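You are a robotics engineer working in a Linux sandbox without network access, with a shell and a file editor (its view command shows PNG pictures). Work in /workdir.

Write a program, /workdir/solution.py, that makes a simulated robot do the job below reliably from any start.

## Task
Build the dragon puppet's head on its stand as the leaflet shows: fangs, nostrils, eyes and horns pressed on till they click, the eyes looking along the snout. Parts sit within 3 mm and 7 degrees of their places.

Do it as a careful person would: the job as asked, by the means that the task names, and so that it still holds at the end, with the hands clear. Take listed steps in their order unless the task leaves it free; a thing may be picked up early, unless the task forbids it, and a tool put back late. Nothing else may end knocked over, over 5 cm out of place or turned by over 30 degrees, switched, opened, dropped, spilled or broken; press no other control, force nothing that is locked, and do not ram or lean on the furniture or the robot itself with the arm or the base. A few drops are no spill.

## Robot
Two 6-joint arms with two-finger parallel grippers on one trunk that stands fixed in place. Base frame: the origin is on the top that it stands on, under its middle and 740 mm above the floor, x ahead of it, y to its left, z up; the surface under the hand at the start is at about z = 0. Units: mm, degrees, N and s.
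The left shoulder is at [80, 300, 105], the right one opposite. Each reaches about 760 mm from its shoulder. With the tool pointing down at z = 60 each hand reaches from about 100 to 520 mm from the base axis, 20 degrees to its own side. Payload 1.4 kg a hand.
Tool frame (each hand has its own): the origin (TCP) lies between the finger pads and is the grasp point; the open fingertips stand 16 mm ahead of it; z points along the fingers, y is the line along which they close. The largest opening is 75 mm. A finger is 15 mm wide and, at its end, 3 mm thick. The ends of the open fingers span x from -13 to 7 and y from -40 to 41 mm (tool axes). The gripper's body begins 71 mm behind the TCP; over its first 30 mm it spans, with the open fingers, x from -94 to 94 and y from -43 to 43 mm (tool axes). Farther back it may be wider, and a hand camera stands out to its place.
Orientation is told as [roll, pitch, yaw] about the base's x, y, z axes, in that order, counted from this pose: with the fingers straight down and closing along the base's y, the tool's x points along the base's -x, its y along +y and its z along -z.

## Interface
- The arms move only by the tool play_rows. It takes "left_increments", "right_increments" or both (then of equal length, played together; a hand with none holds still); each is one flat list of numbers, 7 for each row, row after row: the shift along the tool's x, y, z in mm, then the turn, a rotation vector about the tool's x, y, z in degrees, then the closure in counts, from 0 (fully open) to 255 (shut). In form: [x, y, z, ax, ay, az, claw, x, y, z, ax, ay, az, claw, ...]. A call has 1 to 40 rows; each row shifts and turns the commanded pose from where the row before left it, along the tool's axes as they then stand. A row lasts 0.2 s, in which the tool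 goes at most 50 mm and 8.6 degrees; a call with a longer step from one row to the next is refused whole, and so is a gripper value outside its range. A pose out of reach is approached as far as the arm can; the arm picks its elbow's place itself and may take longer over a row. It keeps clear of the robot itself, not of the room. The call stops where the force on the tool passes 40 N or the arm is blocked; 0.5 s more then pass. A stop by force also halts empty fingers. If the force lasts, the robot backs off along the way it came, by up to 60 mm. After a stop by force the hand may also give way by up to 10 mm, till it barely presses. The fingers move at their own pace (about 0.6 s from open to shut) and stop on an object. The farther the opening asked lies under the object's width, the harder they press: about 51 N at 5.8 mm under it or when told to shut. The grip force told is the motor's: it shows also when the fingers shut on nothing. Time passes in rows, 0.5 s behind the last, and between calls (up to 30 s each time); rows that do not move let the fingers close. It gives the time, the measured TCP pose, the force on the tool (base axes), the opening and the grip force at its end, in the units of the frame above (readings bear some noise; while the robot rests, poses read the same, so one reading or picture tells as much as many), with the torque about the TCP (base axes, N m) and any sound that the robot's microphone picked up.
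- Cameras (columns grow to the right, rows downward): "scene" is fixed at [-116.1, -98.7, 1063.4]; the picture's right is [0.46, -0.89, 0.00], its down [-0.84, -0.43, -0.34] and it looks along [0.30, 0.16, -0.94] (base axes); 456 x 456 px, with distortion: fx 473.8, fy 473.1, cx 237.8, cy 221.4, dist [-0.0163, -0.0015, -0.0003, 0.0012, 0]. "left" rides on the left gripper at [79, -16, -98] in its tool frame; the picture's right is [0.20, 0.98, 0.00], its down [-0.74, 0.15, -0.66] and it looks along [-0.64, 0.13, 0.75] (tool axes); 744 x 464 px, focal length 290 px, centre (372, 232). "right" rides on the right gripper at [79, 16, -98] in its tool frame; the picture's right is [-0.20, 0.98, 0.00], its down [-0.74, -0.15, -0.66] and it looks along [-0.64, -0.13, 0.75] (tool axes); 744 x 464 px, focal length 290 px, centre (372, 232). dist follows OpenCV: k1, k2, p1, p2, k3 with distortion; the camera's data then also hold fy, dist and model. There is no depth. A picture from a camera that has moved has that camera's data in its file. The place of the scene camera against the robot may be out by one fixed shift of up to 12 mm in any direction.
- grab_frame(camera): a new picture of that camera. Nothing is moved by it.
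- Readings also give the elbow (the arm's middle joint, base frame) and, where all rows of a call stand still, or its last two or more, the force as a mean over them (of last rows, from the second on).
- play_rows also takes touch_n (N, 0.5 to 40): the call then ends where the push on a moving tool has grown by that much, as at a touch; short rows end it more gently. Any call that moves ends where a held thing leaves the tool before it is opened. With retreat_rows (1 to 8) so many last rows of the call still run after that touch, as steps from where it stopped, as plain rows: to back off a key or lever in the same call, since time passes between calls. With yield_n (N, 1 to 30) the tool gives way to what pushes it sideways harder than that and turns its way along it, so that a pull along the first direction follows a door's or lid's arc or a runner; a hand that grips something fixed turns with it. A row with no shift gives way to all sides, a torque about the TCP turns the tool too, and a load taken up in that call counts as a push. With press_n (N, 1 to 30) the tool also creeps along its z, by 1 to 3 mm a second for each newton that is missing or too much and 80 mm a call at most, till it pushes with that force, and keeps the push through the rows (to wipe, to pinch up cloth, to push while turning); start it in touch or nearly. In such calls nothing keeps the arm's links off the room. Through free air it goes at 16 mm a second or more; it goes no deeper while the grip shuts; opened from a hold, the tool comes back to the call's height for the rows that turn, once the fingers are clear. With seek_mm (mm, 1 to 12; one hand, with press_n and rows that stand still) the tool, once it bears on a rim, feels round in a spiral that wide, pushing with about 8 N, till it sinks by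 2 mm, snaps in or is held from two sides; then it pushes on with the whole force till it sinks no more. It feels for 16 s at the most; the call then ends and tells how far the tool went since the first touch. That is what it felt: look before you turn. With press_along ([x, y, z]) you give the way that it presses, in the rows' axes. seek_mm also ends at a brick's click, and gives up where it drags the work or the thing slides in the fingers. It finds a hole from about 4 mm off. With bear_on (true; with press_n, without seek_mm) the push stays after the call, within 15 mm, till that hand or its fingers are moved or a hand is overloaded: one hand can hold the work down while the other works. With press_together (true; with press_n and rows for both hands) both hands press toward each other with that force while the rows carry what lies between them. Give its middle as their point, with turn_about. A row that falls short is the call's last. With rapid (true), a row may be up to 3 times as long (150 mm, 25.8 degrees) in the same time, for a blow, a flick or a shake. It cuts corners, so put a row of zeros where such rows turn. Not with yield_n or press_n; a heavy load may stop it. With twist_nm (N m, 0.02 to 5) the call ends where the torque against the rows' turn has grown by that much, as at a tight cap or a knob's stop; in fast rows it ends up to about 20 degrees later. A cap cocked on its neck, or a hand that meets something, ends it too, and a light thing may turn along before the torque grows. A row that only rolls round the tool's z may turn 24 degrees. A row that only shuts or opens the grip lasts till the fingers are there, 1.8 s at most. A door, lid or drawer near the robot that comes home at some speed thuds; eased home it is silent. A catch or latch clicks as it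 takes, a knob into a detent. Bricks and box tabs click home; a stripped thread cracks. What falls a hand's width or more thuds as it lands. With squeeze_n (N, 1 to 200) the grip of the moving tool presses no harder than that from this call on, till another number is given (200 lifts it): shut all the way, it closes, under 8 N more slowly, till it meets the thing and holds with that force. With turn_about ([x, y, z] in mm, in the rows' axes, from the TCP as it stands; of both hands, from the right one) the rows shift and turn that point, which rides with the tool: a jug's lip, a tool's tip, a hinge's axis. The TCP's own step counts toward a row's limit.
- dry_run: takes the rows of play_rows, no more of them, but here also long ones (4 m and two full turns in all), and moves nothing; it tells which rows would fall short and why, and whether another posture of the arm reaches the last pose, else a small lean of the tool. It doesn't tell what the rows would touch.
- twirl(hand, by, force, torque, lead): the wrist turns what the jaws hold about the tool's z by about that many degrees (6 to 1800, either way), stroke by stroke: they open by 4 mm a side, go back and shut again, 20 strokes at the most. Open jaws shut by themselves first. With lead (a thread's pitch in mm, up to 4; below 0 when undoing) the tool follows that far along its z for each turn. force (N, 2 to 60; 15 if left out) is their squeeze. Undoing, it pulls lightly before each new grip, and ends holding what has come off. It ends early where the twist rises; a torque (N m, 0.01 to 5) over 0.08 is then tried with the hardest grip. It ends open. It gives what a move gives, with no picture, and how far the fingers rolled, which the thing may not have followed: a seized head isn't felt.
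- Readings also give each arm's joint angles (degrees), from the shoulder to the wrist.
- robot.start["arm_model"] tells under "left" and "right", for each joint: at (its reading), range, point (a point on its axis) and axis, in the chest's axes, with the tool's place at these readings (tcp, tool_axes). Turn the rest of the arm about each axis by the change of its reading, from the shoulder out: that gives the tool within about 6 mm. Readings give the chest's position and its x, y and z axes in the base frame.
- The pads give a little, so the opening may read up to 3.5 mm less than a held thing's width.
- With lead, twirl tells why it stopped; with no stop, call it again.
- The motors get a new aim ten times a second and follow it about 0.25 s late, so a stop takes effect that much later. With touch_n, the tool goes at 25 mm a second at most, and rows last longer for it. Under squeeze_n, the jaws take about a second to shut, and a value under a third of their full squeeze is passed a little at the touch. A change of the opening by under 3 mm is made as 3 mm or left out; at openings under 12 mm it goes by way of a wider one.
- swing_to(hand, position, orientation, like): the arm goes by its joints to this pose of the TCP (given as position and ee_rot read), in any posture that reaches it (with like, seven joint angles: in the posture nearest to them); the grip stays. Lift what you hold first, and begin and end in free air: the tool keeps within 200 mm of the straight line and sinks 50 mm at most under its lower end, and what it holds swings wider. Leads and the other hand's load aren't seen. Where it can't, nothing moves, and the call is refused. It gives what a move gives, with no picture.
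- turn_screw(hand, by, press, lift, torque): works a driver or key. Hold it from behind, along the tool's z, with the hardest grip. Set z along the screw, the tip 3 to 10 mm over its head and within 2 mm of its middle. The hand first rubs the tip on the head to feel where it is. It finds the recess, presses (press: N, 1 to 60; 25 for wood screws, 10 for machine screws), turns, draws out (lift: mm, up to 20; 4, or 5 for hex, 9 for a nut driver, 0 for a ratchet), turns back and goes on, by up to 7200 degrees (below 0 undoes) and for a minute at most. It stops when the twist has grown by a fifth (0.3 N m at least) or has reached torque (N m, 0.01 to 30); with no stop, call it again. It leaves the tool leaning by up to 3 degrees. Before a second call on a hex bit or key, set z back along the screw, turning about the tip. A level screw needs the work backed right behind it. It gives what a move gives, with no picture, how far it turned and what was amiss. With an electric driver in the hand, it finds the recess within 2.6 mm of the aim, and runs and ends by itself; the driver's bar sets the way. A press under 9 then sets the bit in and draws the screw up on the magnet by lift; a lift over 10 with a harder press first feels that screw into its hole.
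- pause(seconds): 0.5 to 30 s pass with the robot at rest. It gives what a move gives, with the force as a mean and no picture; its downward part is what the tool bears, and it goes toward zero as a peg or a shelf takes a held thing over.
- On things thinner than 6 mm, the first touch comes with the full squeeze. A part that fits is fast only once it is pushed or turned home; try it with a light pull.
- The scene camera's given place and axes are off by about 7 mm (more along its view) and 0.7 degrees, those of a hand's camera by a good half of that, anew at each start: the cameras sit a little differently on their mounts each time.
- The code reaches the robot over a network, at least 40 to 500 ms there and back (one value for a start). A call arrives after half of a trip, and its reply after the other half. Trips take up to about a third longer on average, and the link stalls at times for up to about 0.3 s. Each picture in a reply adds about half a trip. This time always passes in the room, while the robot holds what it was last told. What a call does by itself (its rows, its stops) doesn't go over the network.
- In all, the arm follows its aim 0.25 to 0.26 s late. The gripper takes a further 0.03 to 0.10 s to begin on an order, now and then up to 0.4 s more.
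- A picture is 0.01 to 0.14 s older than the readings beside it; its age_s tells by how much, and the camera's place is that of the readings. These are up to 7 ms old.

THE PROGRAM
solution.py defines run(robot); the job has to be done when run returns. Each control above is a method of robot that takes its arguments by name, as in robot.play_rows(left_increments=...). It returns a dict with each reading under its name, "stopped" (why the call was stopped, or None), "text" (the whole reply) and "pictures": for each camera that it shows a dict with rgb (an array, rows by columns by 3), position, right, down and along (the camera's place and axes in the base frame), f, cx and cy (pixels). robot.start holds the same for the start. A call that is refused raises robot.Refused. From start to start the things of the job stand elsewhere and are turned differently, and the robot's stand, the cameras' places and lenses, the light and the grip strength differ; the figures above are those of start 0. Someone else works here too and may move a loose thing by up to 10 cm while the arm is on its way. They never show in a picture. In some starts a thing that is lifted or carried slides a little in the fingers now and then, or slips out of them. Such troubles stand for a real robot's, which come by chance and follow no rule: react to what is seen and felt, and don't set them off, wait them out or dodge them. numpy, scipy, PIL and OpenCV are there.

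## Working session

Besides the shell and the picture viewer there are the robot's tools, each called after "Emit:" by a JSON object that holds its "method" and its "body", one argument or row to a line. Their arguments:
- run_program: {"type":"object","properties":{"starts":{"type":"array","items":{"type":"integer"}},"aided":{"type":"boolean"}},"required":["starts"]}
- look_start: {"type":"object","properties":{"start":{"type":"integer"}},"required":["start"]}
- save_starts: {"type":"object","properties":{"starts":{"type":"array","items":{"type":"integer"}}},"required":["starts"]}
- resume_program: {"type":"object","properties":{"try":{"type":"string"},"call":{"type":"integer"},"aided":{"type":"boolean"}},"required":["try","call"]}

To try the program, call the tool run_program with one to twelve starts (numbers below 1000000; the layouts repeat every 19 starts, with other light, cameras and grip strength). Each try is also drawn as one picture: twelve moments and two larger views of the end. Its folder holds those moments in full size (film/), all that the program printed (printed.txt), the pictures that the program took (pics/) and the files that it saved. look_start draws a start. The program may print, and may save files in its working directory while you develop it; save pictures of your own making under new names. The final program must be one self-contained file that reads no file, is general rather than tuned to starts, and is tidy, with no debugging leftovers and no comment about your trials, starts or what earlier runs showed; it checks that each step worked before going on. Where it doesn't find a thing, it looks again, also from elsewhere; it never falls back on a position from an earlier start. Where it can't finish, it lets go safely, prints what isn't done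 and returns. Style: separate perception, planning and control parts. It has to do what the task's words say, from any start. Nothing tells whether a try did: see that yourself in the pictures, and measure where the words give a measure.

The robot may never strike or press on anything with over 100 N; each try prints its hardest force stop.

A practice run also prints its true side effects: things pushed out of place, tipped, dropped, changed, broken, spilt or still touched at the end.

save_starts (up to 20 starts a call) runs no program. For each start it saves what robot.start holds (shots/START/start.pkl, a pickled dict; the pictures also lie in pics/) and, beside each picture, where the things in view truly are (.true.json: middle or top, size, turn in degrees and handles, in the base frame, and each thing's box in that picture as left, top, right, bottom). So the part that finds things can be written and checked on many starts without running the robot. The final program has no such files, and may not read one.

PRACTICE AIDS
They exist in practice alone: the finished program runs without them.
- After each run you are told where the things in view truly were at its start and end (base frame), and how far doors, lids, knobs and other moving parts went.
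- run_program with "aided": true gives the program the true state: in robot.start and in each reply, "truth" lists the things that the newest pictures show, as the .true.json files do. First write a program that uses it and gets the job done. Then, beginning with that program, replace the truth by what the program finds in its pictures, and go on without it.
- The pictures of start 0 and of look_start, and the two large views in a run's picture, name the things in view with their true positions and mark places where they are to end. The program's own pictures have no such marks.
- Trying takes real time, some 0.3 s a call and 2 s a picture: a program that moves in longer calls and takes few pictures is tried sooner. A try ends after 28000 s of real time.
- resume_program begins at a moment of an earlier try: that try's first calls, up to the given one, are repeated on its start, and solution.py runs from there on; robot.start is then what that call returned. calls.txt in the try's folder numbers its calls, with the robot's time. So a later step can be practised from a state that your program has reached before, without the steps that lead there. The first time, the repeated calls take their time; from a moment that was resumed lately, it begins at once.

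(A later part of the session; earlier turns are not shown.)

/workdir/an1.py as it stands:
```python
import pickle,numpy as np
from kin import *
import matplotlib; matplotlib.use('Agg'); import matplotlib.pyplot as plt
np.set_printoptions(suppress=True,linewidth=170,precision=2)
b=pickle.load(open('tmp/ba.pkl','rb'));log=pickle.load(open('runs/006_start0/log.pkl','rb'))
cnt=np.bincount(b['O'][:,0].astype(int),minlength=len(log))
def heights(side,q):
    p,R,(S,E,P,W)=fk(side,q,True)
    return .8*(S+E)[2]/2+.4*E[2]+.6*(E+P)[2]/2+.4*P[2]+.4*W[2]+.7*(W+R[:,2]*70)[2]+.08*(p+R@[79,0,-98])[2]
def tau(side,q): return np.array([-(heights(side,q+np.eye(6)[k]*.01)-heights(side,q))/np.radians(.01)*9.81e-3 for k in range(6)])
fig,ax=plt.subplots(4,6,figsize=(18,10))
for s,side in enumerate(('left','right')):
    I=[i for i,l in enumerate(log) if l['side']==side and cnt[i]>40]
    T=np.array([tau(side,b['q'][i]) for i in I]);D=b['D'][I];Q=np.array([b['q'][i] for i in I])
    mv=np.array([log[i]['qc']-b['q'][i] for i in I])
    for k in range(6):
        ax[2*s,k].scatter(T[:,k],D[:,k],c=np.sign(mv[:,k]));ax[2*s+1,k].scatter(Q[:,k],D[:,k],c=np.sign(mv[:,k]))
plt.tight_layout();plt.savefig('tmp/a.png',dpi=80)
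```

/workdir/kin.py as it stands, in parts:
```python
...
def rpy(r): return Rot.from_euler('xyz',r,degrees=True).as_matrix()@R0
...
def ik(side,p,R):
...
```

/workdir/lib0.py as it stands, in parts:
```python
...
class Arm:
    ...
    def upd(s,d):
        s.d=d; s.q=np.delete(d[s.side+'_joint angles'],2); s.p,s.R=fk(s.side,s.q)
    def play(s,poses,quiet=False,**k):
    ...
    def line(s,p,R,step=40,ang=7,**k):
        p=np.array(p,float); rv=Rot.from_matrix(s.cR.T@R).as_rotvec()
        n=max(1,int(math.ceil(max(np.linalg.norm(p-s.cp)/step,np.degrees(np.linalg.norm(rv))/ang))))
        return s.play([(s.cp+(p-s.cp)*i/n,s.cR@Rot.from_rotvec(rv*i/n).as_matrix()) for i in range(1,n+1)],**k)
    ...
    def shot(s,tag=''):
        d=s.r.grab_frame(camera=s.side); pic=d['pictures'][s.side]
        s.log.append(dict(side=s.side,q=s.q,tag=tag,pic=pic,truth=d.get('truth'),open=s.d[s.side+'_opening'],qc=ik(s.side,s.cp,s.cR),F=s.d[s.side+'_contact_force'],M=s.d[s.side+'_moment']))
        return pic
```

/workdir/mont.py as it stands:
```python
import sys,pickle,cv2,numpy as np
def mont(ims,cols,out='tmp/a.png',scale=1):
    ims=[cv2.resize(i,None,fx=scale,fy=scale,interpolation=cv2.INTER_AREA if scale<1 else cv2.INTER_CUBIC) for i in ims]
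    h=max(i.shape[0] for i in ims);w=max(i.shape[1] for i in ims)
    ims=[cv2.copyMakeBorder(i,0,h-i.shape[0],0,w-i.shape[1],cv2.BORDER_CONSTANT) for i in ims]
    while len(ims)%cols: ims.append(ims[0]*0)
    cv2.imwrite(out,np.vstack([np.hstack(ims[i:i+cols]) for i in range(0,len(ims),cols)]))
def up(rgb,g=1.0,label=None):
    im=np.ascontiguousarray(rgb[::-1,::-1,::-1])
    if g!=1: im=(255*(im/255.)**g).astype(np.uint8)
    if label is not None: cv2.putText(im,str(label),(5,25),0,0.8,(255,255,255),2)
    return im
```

View /workdir/tmp/a.png

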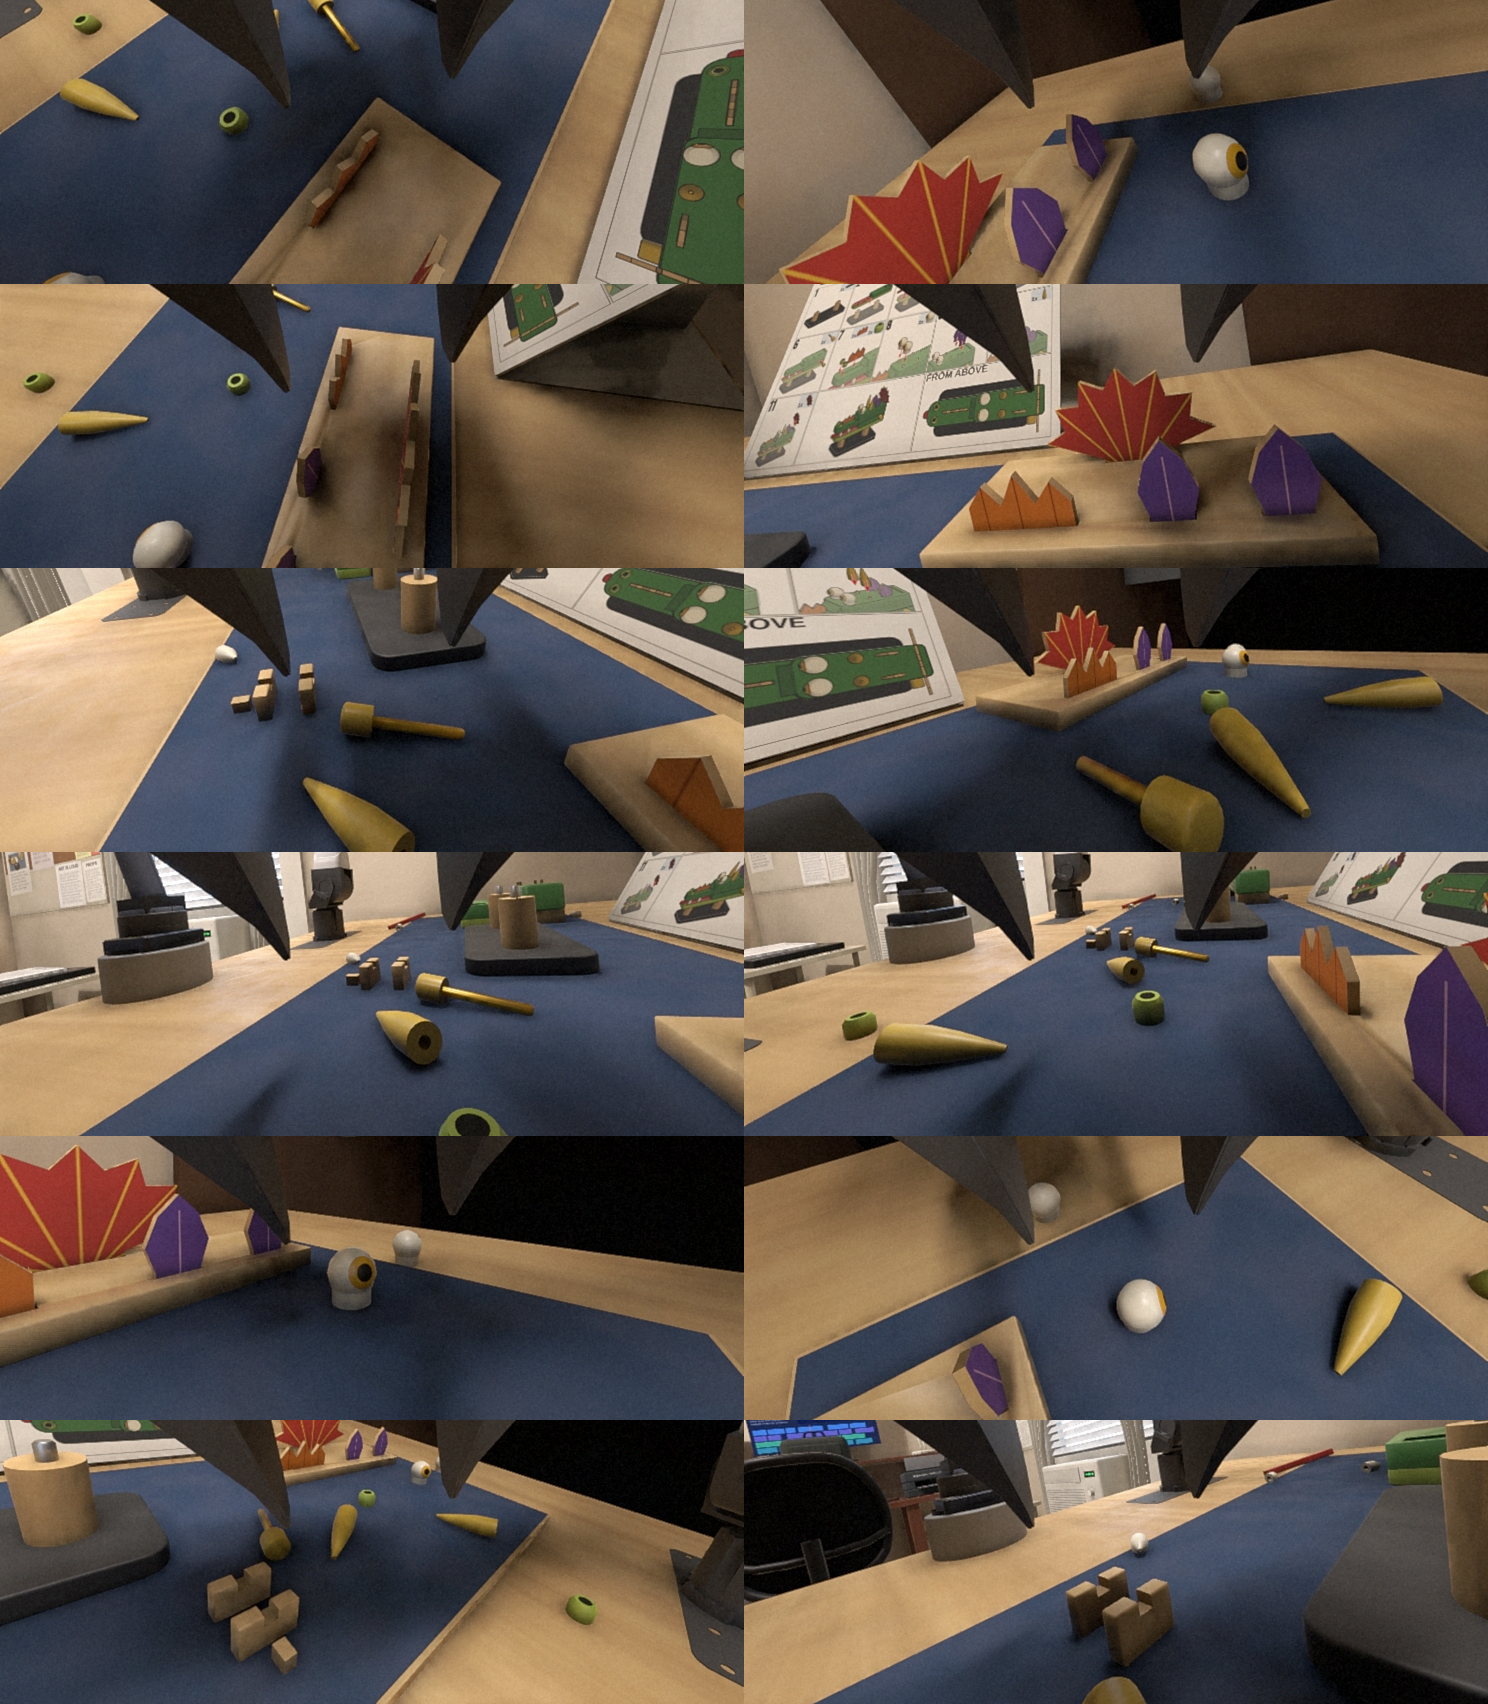

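```bash
cd /workdir; cat >> mont.py <<'E'
def scat(x,y,c=None,title='',w=250,h=170,ylim=None):
    im=np.full((h,w,3),255,np.uint8); x=np.array(x,float);y=np.array(y,float)
    x0,x1=x.min()-1e-6,x.max()+1e-6; y0,y1=ylim or (y.min()-1e-6,y.max()+1e-6)
    for i in range(len(x)):
        cv2.circle(im,(int(10+(w-20)*(x[i]-x0)/(x1-x0)),int(h-18-(h-36)*(y[i]-y0)/(y1-y0))),2,(0,0,200) if c is not None and c[i]>0 else (200,0,0),-1)
    cv2.putText(im,f'{title} y {y0:.2f}..{y1:.2f}',(3,12),0,.4,(0,0,0));cv2.putText(im,f'{x0:.2f}..{x1:.2f}',(80,h-4),0,.4,(0,0,0));cv2.rectangle(im,(0,0),(w-1,h-1),(0,0,0))
    return im
E
sed -i 's/^import matplotlib.*/from mont import */; s/^fig,ax=.*/ims=[]/; s/^plt.tight.*/mont(ims,6)/' an1.py; python3 - <<'E'
s=open('/workdir/an1.py').read()
a=s.index('    for k in range(6):\n        ax'); b=s.index('mont(ims')
s=s[:a]+"    ims+=[scat(T[:,k],D[:,k],mv[:,k],f'tau{k}') for k in range(6)]+[scat(Q[:,k],D[:,k],mv[:,k],f'q{k}') for k in range(6)]\n"+s[b:]
open('/workdir/an1.py','w').write(s)
E
rm tmp/a.png; python3 an1.py 2>&1 | tail
```

```text
(no output)
```

View /workdir/tmp/a.png

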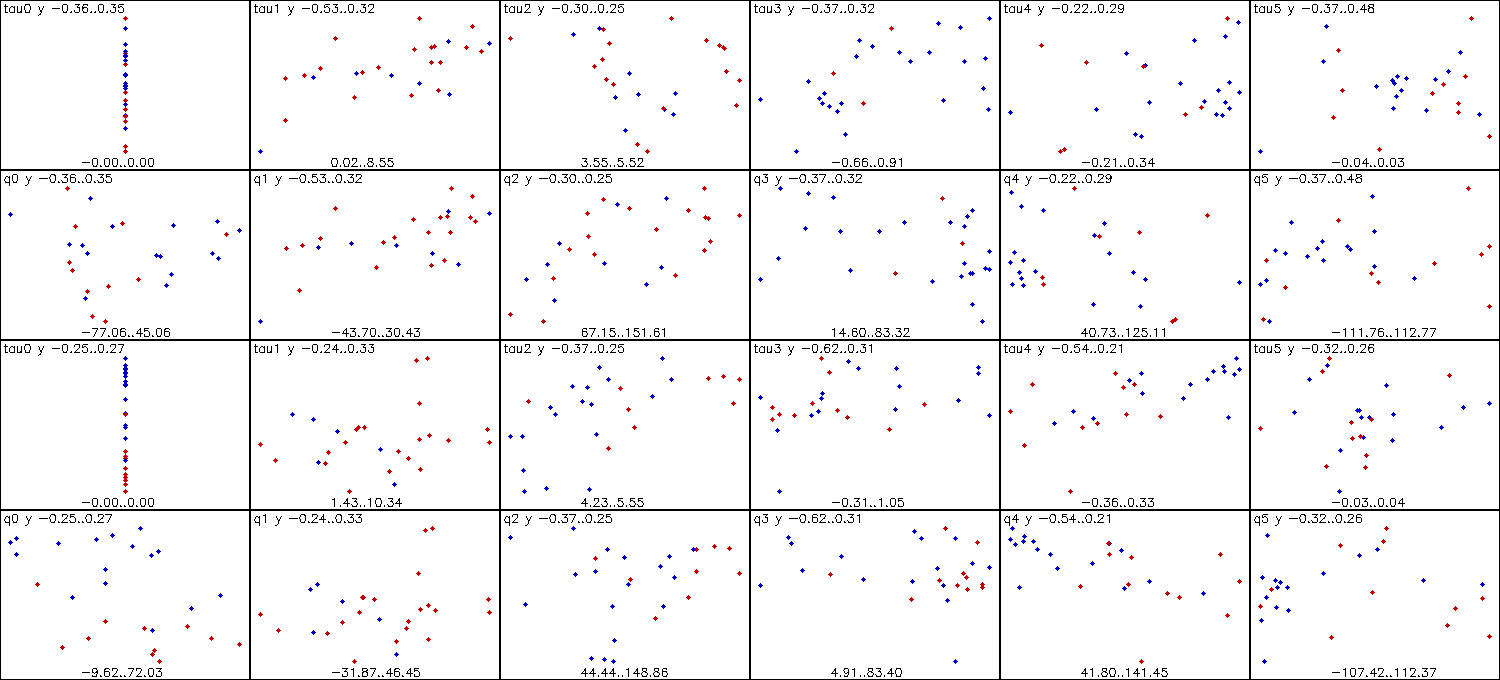

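```bash
cd /workdir
cat > main0.py <<'E'
def run(robot):
    L=Arm(robot,'left'); rec=[]
    def note(tag):
        d=L.d; rec.append(dict(tag=tag,t=d['t'],q=L.q,qc=ik('left',L.cp,L.cR),p=L.p,cp=L.cp,F=d['left_contact_force'],M=d['left_moment'],stop=d['stopped']))
    L.claw=255
    L.line([330,200,130],rpy([0,0,0]),quiet=True); L.line([270,190,60],rpy([0,0,0]),quiet=True); note('arrive')
    for k in range(4): L.upd(robot.pause(seconds=0.5)); note('pause')
    for ax in range(3):
        for sg in [1]*8+[-1]*8:
            L.line(L.cp+np.eye(3)[ax]*.5*sg,L.cR,quiet=True); note('step%d'%ax)
    for pit in (0,-25):
        L.line([270,190,60],rpy([0,pit,0]),quiet=True); L.line([270,190,38],L.cR,quiet=True)
        for k in range(25):
            d=L.line(L.cp-[0,0,1.5],L.cR,quiet=True); note('press%d'%pit)
            if k%6==0: L.shot('press')
            if d['stopped'] or d['left_contact_force'][2]>28: break
        L.shot('press')
        for k in range(3): L.upd(robot.pause(seconds=1)); note('hold')
        L.line([270,190,60],L.cR,quiet=True); note('up')
    L.line([270,190,38],L.cR,quiet=True)
    d=L.line([270,190,5],L.cR,step=2,touch_n=3); print(d['text']); note('touch')
    L.play([(L.cp,L.cR)]*2); note('after')
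    d=L.play([(L.cp,L.cR)]*20,press_n=20,press_along=[float(x) for x in L.cR.T@[0,0,-1]]); print(d['text']); note('pressn')
    L.play([(L.cp,L.cR)]*2); note('after')
    L.line(L.cp+[0,0,60],L.cR); note('up')
    pickle.dump((rec,L.log),open('log.pkl','wb'))
E
cat kin.py lib0.py main0.py > solution.py
```

```text
(no output)
```

Emit:
{"method": "run_program", "body": {
  "starts": [0]
}}

```text
start 0: the program ran to its end; ended at 121 s after 130 calls; force stops 0; side effects: none; picture: runs/007_start0/film.png
truly, at the start (base frame, mm): lower jaw middle [345.0, 372.0, 28.0], turned -90.0 degrees; red tongue middle [198.0, 429.0, 14.0], turned -120.0 degrees; dragon skull middle [440.0, 379.0, 44.0], turned -90.0 degrees; yellow locking pin middle [328.0, -61.0, 15.0], turned -108.0 degrees; orange snout crest middle [410.0, -145.0, 31.0], turned -90.0 degrees; red neck frill middle [465.0, -195.0, 48.0], turned -90.0 degrees; purple ear middle [410.0, -220.0, 36.0], turned -90.0 degrees; purple ear middle [410.0, -270.0, 36.0], turned -90.0 degrees; white fang middle [298.0, 338.0, 15.0], turned -34.0 degrees; white fang middle [217.0, 43.0, 15.0], turned 46.0 degrees; white fang middle [208.0, 295.0, 15.0], turned -4.0 degrees; lime nostril middle [151.0, -183.0, 6.0], turned 71.0 degrees; round eye middle [358.0, -363.0, 13.0], turned 84.0 degrees; yellow horn middle [295.0, -100.0, 15.0], turned 65.0 degrees; lime nostril middle [328.0, -162.0, 15.0], turned 37.0 degrees; round eye middle [338.0, -268.0, 22.0], turned -21.0 degrees
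truly, at the end (base frame, mm): lower jaw middle [345.0, 372.0, 28.0], turned -90.0 degrees; red tongue middle [198.0, 429.0, 14.0], turned -120.0 degrees; dragon skull middle [440.0, 379.0, 44.0], turned -90.0 degrees; yellow locking pin middle [329.0, -61.0, 15.0], turned -108.0 degrees; orange snout crest middle [410.0, -145.0, 31.0], turned -90.0 degrees; red neck frill middle [465.0, -195.0, 48.0], turned -90.0 degrees; purple ear middle [410.0, -220.0, 36.0], turned -90.0 degrees; purple ear middle [410.0, -270.0, 36.0], turned -90.0 degrees; white fang middle [299.0, 338.0, 15.0], turned -34.0 degrees; white fang middle [515.0, 383.0, 6.0], turned -98.0 degrees; white fang middle [217.0, 43.0, 15.0], turned 46.0 degrees; white fang middle [208.0, 295.0, 15.0], turned -4.0 degrees; lime nostril middle [151.0, -183.0, 6.0], turned 71.0 degrees; round eye middle [358.0, -363.0, 13.0], turned 84.0 degrees; yellow horn middle [295.0, -100.0, 15.0], turned 65.0 degrees; lime nostril middle [328.0, -162.0, 15.0], turned 37.0 degrees
in row 6 (left hand): the force on the tool changed by as much as was asked; the commanded pose now lies on the row's line, as far along as the tool got []
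left cmd [270. 190.   5.] [  0. -25.   0.] err [ 1.5 -0.3 27.2] dq [-0.09 -2.78 -4.8   7.57  0.05 -0.03] F [-0.6, -0.9, 0.2]
t: 113.1
left_position: [271.2, 189.9, 32.1]
left_ee_rot: [0.0, -25.0, 0.0]
left_contact_force: [-0.6, -0.9, 0.2]
left_moment: [-0.03, -0.01, 0.0]
left_opening: 0.0
left_gripper_force: 37.9
left_joint angles: [31.4, -15.7, 0.0, 140.1, 33.9, 102.8, 29.0]
left_elbow: [16.0, 327.0, 359.0]
right_position: [398.1, -297.2, 118.2]
right_ee_rot: [0.1, 1.8, -0.5]
right_contact_force: [-0.1, 0.0, 0.2]
right_moment: [0.01, -0.01, -0.01]
right_opening: 75.1
right_gripper_force: 0.1
right_joint angles: [0.3, 26.5, 0.0, 73.6, 81.6, 89.9, 0.8]
right_elbow: [197.9, -299.1, 341.0]
left joints allow a turn about the tool's z of: [160.0, -90.0]
chest position: [-0.1, -0.1, 104.9]
chest axes: [[1.0, 0.0, 0.0], [0.0, 1.0, 0.0], [0.0, 0.0, 1.0]]
stopped in row 6 (left hand): the force on the tool changed by as much as was asked; the commanded pose now lies on the row's line, as far along as the tool got
left cmd [270. 190.   5.] [  0. -25.   0.] err [ 1.5 -0.3 27.2] dq [-0.09 -2.78 -4.8   7.57  0.05 -0.03] F [1.1, 0.2, -0.8]
left cmd [270. 190.   5.] [  0. -25.   0.] err [ 0.9  0.3 25.8] dq [-0.09 -3.28 -4.    6.77  0.05 -0.33] F [-6.0, 2.1, 20.3]
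t: 118.9
left_position: [270.8, 189.9, 30.9]
left_ee_rot: [-0.2, -25.5, -0.2]
left_contact_force: [-6.0, 2.1, 20.3]
left_mean force: [-4.91, 1.79, 19.4]
left_moment: [0.04, 0.24, 0.01]
left_opening: 0.0
left_gripper_force: 37.2
left_joint angles: [31.4, -16.2, 0.0, 140.9, 33.1, 102.8, 28.7]
left_elbow: [14.0, 328.0, 359.0]
right_position: [398.1, -297.2, 118.2]
right_ee_rot: [0.1, 1.8, -0.5]
right_contact_force: [0.7, -0.5, -0.3]
right_mean force: [-0.02, 0.06, 0.01]
right_moment: [-0.01, -0.02, -0.05]
right_opening: 75.1
right_gripper_force: 0.1
right_joint angles: [0.3, 26.5, 0.0, 73.6, 81.6, 89.9, 0.8]
right_elbow: [197.9, -299.1, 341.0]
left joints allow a turn about the tool's z of: [160.0, -90.0]
chest position: [-0.1, -0.1, 104.9]
chest axes: [[1.0, 0.0, 0.0002], [0.0, 1.0, 0.0001], [-0.0002, -0.0001, 1.0]]
left cmd [270. 190.   5.] [  0. -25.   0.] err [ 0.9  0.3 25.8] dq [-0.09 -3.28 -4.    6.77  0.05 -0.33] F [-4.7, 2.6, 21.5]
left cmd [270. 190.  65.] [  0. -25.   0.] err [ 0.5 -0.5  4.6] dq [ 0.01  0.14 -1.19  1.24 -0.05 -0.03] F [0.4, 1.0, -1.0]
```

```bash
cd /workdir; python3 - <<'E'
import pickle,numpy as np
np.set_printoptions(suppress=True,linewidth=170,precision=2)
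rec,log=pickle.load(open('runs/007_start0/log.pkl','rb'))
for a in range(3): print('step',a,np.array([r['p'][a] for r in rec if r['tag']=='step%d'%a])-[270,190,60][a])
for i,r in enumerate(rec):
    if r['tag'][:4]=='step' or (r['tag'][:5]=='press' and i%2): continue
    print(r['tag'],r['cp'][2].round(1),r['p'].round(1),(r['qc']-r['q']).round(1),r['F'],r['M'])
E
```

```text
step 0 [1.26 1.26 1.26 1.26 1.68 1.68 1.68 2.6  2.6  2.6  2.4  2.37 1.98 1.98 0.87 0.82]
step 1 [-0.38  0.43  0.6   0.78  1.6   1.6   2.05  2.7   2.7   2.33  2.26  1.45  1.45  1.45  0.56  0.56]
step 2 [0.05 1.18 1.33 1.33 1.33 1.89 1.89 2.32 2.32 2.32 2.25 2.25 2.1  2.1  2.03 0.83]
arrive 60.0 [271.1 189.5  60. ] [ 0.1 -0.4  0.4 -0.1  0.2  0.1] [2.0, 0.2, 0.9] [-0.03, 0.06, -0.05]
pause 60.0 [271.1 189.6  59.6] [ 0.1 -0.5  0.4 -0.1  0.2  0.2] [0.5, -1.9, 0.2] [-0.01, -0.04, 0.0]
pause 60.0 [271.1 189.6  59.6] [ 0.1 -0.5  0.4 -0.1  0.2  0.2] [0.5, 0.0, 0.2] [-0.03, 0.05, -0.01]
pause 60.0 [271.1 189.6  59.6] [ 0.1 -0.5  0.4 -0.1  0.2  0.2] [0.9, 0.4, 0.9] [-0.02, 0.02, -0.01]
pause 60.0 [271.1 189.6  60. ] [ 0.1 -0.4  0.4 -0.1  0.2  0.2] [2.0, 0.2, -0.1] [-0.01, -0.01, 0.0]
press0 35.0 [269.2 189.6  36.5] [-0.1  0.3  0.  -0.2  0.1 -0.1] [-0.6, 0.8, 1.2] [-0.02, 0.01, 0.01]
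press0 32.0 [269.3 189.5  33.1] [-0.1  0.2  0.1 -0.3  0.1 -0.1] [0.2, -0.4, 0.6] [-0.02, 0.02, 0.04]
press0 29.0 [270.1 189.2  30.5] [-0.1  0.1  0.2 -0.3  0.1 -0.1] [-1.5, 0.1, 0.2] [0.0, 0.01, -0.01]
press0 26.0 [270.7 189.   27.9] [-0.1  0.2  0.3 -0.2  0.1  0. ] [0.5, -0.2, 0.5] [-0.04, 0.05, 0.01]
press0 23.0 [269.9 189.3  24.6] [-0.1  0.2  0.2 -0.3  0.1  0. ] [1.0, 1.1, 0.7] [-0.01, 0.05, 0.02]
press0 20.0 [270.6 189.1  24.1] [-0.1  0.4  0.6 -0.8  0.1  0. ] [-1.4, 1.2, 2.8] [0.01, 0.03, 0.04]
press0 17.0 [270.2 189.7  23.8] [ 0.   0.7  0.9 -1.5  0.1  0. ] [0.2, -0.5, 5.8] [0.0, -0.06, 0.04]
press0 14.0 [270.4 189.1  23.7] [-0.1  1.   1.4 -2.1  0.1  0. ] [0.4, -0.9, 7.5] [0.04, -0.02, 0.0]
press0 11.0 [270.4 189.1  23.7] [-0.1  1.3  1.8 -2.9  0.1  0. ] [0.5, -1.1, 9.6] [0.05, -0.02, 0.02]
press0 8.0 [270.2 189.2  23.3] [-0.1  1.6  2.1 -3.5  0.1  0. ] [1.2, -0.1, 13.3] [0.02, -0.06, 0.01]
press0 5.0 [270.6 189.   23.2] [-0.1  2.   2.5 -4.1  0.1  0. ] [1.3, -0.1, 16.7] [0.03, 0.0, 0.04]
press0 2.0 [270.6 189.   23.2] [-0.1  2.3  2.8 -4.8  0.1 -0.1] [2.1, 0.8, 18.0] [0.08, 0.0, -0.01]
hold 0.5 [270.3 188.9  22.9] [-0.1  2.5  2.9 -5.1  0.2  0. ] [2.8, -0.9, 19.2] [0.07, 0.01, 0.01]
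hold 0.5 [270.3 188.9  22.9] [-0.1  2.5  2.9 -5.1  0.2  0. ] [1.7, -0.2, 18.7] [0.09, 0.0, -0.01]
hold 0.5 [270.3 188.9  22.9] [-0.1  2.5  2.9 -5.1  0.2  0. ] [1.2, -0.3, 19.0] [0.08, -0.02, 0.0]
up 60.0 [269.9 190.5  59.3] [ 0.2 -0.3  0.1 -0.1  0.2  0.1] [-2.4, 0.5, -2.0] [-0.08, -0.09, 0.06]
press-25 36.5 [270.2 190.4  38.1] [ 0.1  0.3  0.2 -0.3 -0.  -0.1] [0.1, -0.2, 0.8] [-0.01, 0.02, 0.02]
press-25 33.5 [270.3 189.4  35.3] [-0.1  0.1  0.3 -0.3 -0.  -0.1] [0.4, -0.3, 0.5] [0.03, 0.02, -0.02]
press-25 30.5 [270.5 189.8  31.9] [-0.   0.1  0.2 -0.2 -0.  -0.1] [-0.3, 0.4, 2.3] [-0.02, -0.03, -0.01]
press-25 27.5 [270.7 190.1  31.9] [ 0.1  0.4  0.8 -1.1 -0.  -0.1] [-1.4, 0.5, 4.1] [0.02, 0.04, 0.01]
press-25 24.5 [270.5 190.2  31.5] [ 0.1  0.7  1.2 -1.8 -0.  -0.1] [-0.7, 0.6, 8.8] [0.0, 0.11, 0.02]
press-25 21.5 [270.4 189.8  31.5] [-0.   1.   1.7 -2.6 -0.  -0.1] [-2.5, 0.7, 12.5] [0.06, 0.15, 0.04]
press-25 18.5 [270.3 189.8  31.5] [-0.   1.5  2.1 -3.4 -0.  -0.1] [-2.4, 0.9, 14.5] [0.03, 0.21, 0.07]
press-25 15.5 [270.2 189.9  31.1] [-0.   1.9  2.4 -4.  -0.  -0.1] [-4.0, 1.7, 19.0] [0.04, 0.23, 0.04]
press-25 12.5 [270.1 190.   31. ] [-0.   2.5  2.7 -4.7 -0.  -0.1] [-4.7, 1.7, 21.6] [0.06, 0.27, 0.06]
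press-25 9.5 [269.6 191.   28.7] [ 0.1  2.5  3.  -5.4 -0.   0.2] [-6.3, 2.9, 22.9] [0.05, 0.26, 0.08]
press-25 6.5 [270.  191.   28.7] [ 0.2  3.   3.4 -6.   0.1  0.3] [-7.4, 2.4, 24.8] [0.06, 0.31, 0.06]
hold 5.0 [269.6 190.6  28.3] [-0.   3.3  3.4 -6.3 -0.   0.3] [-8.3, 4.0, 27.5] [0.08, 0.36, 0.02]
hold 5.0 [269.6 190.6  28.3] [-0.   3.3  3.4 -6.3 -0.   0.3] [-8.0, 2.5, 26.4] [0.08, 0.34, 0.05]
hold 5.0 [269.6 190.6  28.3] [-0.   3.3  3.4 -6.3 -0.   0.3] [-7.4, 3.1, 27.0] [0.09, 0.34, 0.03]
up 60.0 [269.5 190.5  57.6] [-0.  -0.4 -0.2  0.2 -0.   0.1] [-0.4, 0.4, -2.5] [-0.05, -0.05, -0.03]
touch 5.0 [271.5 189.7  32.2] [ 0.1  2.8  4.8 -7.6 -0.   0. ] [-0.6, -0.9, 0.2] [-0.03, -0.01, 0.0]
after 5.0 [271.5 189.7  32.2] [ 0.1  2.8  4.8 -7.6 -0.   0. ] [1.1, 0.2, -0.8] [0.01, 0.02, 0.01]
pressn 5.0 [270.9 190.3  30.8] [ 0.1  3.3  4.  -6.8 -0.   0.3] [-6.0, 2.1, 20.3] [0.04, 0.24, 0.01]
after 5.0 [270.9 190.3  30.8] [ 0.1  3.3  4.  -6.8 -0.   0.3] [-4.7, 2.6, 21.5] [0.08, 0.25, -0.02]
up 65.0 [270.5 189.5  69.6] [-0.  -0.1  1.2 -1.2  0.1  0. ] [0.4, 1.0, -1.0] [-0.02, 0.0, 0.0]
```

```bash
cd /workdir
cat > ortho.py <<'E'
import pickle,cv2,numpy as np
from mont import *
b=pickle.load(open('tmp/ba.pkl','rb'));log=pickle.load(open('runs/006_start0/log.pkl','rb'))
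cnt=np.bincount(b['O'][:,0].astype(int),minlength=len(log))
def ortho(i,ax,val,ur,vr,s=5,g=.7):
    # ax = (u axis, v axis, fixed axis)
    us=np.arange(ur[0],ur[1],np.sign(ur[1]-ur[0])/s);vs=np.arange(vr[0],vr[1],np.sign(vr[1]-vr[0])/s)
    U,V=np.meshgrid(us,vs);X=np.zeros(U.shape+(3,));X[...,ax[0]]=U;X[...,ax[1]]=V;X[...,ax[2]]=val
    p,R=b['P'][i];c=(X-p)@R;uv=(289.6*c[...,:2]/c[...,2:]+[371.5,231.5]).astype(np.float32)
    im=cv2.remap(log[i]['pic']['rgb'][:,:,::-1],uv[...,0],uv[...,1],cv2.INTER_CUBIC); im=(255*(im/255.)**g).astype(np.uint8)
    for u in range(int(min(ur))//10*10,int(max(ur)),10):
        x=int(round(abs(u-ur[0])*s))
        if min(ur)<u:
            if u%20==0: cv2.putText(im,str(u),(x-12,10),0,.35,(255,255,255))
            for v in range(int(min(vr))//10*10+10,int(max(vr)),10): cv2.circle(im,(x,int(round(abs(v-vr[0])*s))),1,(255,255,255),-1)
    for v in range(int(min(vr))//10*10+10,int(max(vr)),10): cv2.putText(im,str(v),(0,int(abs(v-vr[0])*s)+4),0,.35,(255,255,255))
    cv2.putText(im,str(i),(im.shape[1]-25,im.shape[0]-5),0,.45,(0,255,255))
    return im
def best(T,n,d=None,mx=400):
    sc=[]
    for i,(p,R) in enumerate(b['P']):
        c=(np.array(T)-p)@R;uv=289.6*c[:2]/c[2]+[372,232];D=np.linalg.norm(c)
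        if cnt[i]>35 and c[2]>0 and 40<uv[0]<700 and 20<uv[1]<175 and D<mx: sc.append((-(abs((p-T)@d)/D if d is not None else 1)/D,i))
    return [i for _,i in sorted(sc)[:n]]
E
python3 - <<'E'
from ortho import *
Z=np.array([0,0,1.]);Xa=np.array([1.,0,0])
print(best((345,440,29),5,Z),best((345,280,47),5,Z),best((345,372,28),5,Xa),best((440,320,68),5,Z),best((440,460,55),5,Z),best((440,380,50),5,Xa))
ims=[ortho(best((345,440,29),1,Z)[0],(1,0,2),29,(510,240),(380,310)),ortho(best((345,280,47),1,Z)[0],(1,0,2),47,(510,240),(380,310)),ortho(best((345,372,28),1,Xa)[0],(1,2,0),319,(510,240),(60,0)),
ortho(best((440,320,68),1,Z)[0],(1,0,2),68,(510,240),(475,405)),ortho(best((440,460,55),1,Z)[0],(1,0,2),56,(510,240),(475,405)),ortho(best((440,380,50),1,Xa)[0],(1,2,0),412,(510,240),(85,5))]
cv2.imwrite('tmp/a.png',np.vstack(ims))
E
```

```text
[2, 0, 9, 3, 8] [8, 5, 4, 10, 7] [3, 34, 23, 11, 35] [19, 44, 17, 18, 12] [10, 12, 22, 44, 18] [17, 3, 18, 12, 22]
```

View /workdir/tmp/a.png

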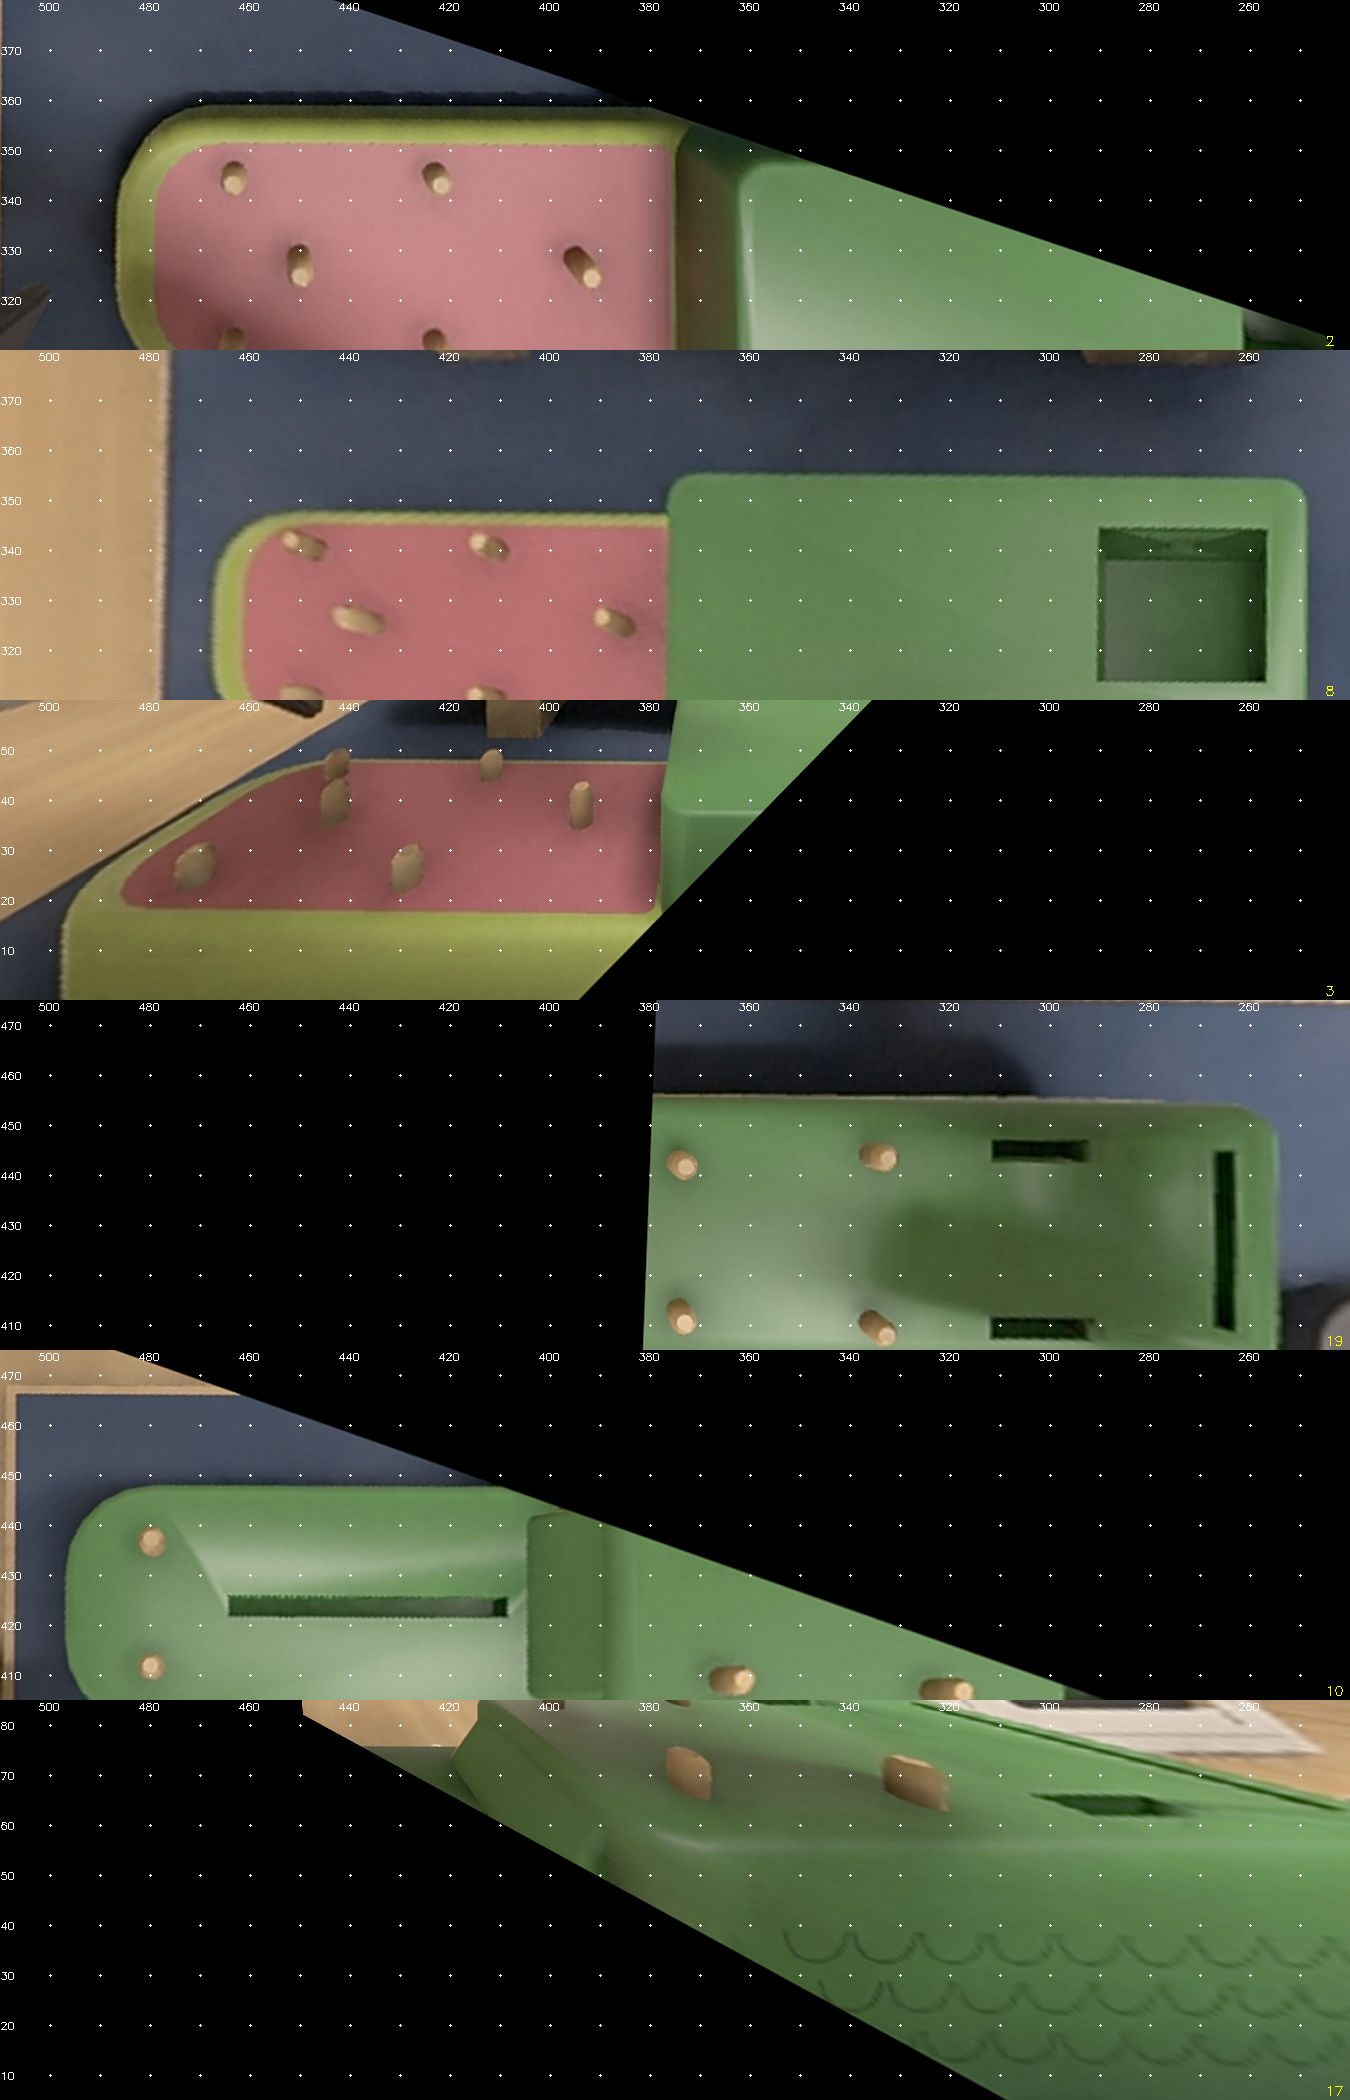

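```bash
cd /workdir; python3 - <<'E'
from ortho import *
from scipy.spatial.transform import Rotation as Rot
np.set_printoptions(suppress=True,linewidth=170,precision=2)
X=b['X'];O=b['O'];n=np.bincount(O[:,1].astype(int));
m=(n>=3)&(X[:,0]>200)&(X[:,0]<460)&(np.abs(X[:,1]-80)<400)&(np.abs(X[:,2]-5)<9)
A=np.c_[X[m,:2]-[330,80],np.ones(m.sum())];w=np.ones(m.sum())
for i in range(10):
    c=np.linalg.lstsq(A*w[:,None],X[m,2]*w,rcond=None)[0];w=1/np.sqrt(1+(A@c-X[m,2])**2)
print(m.sum(),c*[100,100,1])
# triangulate small parts by colour blobs
def tri(T,test,rad):
    T=np.array(T,float)
    for it in range(3):
        Am=np.zeros((3,3));bm=np.zeros(3);k=0
        for i,(p,R) in enumerate(b['P']):
            c=(T-p)@R
            if cnt[i]<60 or c[2]<50 or c[2]>450: continue
            uv=289.6*c[:2]/c[2]+[371.5,231.5]
            if not(30<uv[0]<710 and 30<uv[1]<165): continue
            M=test(log[i]['pic']['rgb'].astype(float)).astype(np.uint8); nn,lab,st,ce=cv2.connectedComponentsWithStats(M)
            ar=np.pi*(rad*289.6/c[2])**2; ok=[j for j in range(1,nn) if .4*ar<st[j,4]<2*ar and np.linalg.norm(ce[j]-uv)<(25,10,5)[it]*289.6/c[2]]
            if len(ok)!=1: continue
            s=st[ok[0]];u=s[:2]+s[2:4]/2-.5;d=R@np.r_[(u-[371.5,231.5])/289.6,1];d/=np.linalg.norm(d);Q=np.eye(3)-np.outer(d,d);Am+=Q;bm+=Q@p;k+=1
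        T=np.linalg.solve(Am,bm)
    return T,k
white=lambda im:(im[...,2]>.68*im[...,0])&(im[...,0]>im[...,2])&(im[...,0]>50)&(im[...,1]<im[...,0]*1.05)
lime=lambda im:(im[...,1]>1.0*im[...,0])&(im[...,2]<.55*im[...,1])
for T,t,r in(((298,338,15),white,7),((208,295,15),white,7),((217,43,15),white,7),((338,-268,22),white,12),((328,-162,15),lime,7.5),((151,-183,6),lime,7.5)):
    try: x,k=tri(np.array(T)-[15,0,0],t,r); print(T,x-T,k)
    except Exception as e: print(T,e)
E
```

```text
20 [ 0.25  0.28 12.95]
(298, 338, 15) [-17.57  -4.26   1.73] 6
(208, 295, 15) [ -5.57 -16.18 -11.05] 1
(217, 43, 15) [-20.52  -1.34   0.82] 2
(338, -268, 22) [-19.95  -2.06  -1.44] 4
(328, -162, 15) [-18.75  -4.57  -2.16] 10
(151, -183, 6) [-20.03  -3.13   3.04] 4
```

```bash
cd /workdir
sed -i "s/^cnt=/b['P']=[(p+[19,3.3,0],R) for p,R in b['P']]\ncnt=/" ortho.py; python3 - <<'E'
from ortho import *
Z=np.array([0,0,1.]);Xa=np.array([1.,0,0]);Ya=np.array([0,1.,0])
print(best((410,-145,35),4,Xa),best((410,-240,35),4,Xa),best((465,-195,50),4,Xa),best((370,95,50),6,Xa),best((370,95,50),6,Z),best((338,-268,22),5))
r1=[ortho(55,(1,2,0),408,(-100,-300),(70,0),4),ortho(55,(1,2,0),463,(-130,-260),(90,20),4)]
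r2=[ortho(best((370,95,50),1,Xa)[0],(1,2,0),370,(190,0),(85,0),3.5),ortho(best((370,95,50),1,Z)[0],(1,0,2),21,(200,-10),(420,320),3)]
i=best((440,450,45),6,Xa);print(i)
r3=[ortho(0,(1,2,0),415,(510,250),(85,0),3),ortho(best((345,280,35),1,Xa)[0],(1,2,0),319,(400,245),(55,0),3.5)]
def row(r):
    h=max(i.shape[0] for i in r); im=np.hstack([cv2.copyMakeBorder(i,0,h-i.shape[0],0,4,0) for i in r]); return cv2.copyMakeBorder(im,0,4,0,1350-im.shape[1],0)
cv2.imwrite('tmp/a.png',np.vstack([row(r) for r in(r1,r2,r3)]))
E
```

```text
[46, 55, 47, 45] [55, 67, 84, 47] [46, 55, 47, 84] [73, 74, 24, 23, 72, 25] [28, 24, 72, 74, 25, 73] [70, 67, 64, 50, 53]
[9, 23, 12, 22, 18, 44]
```

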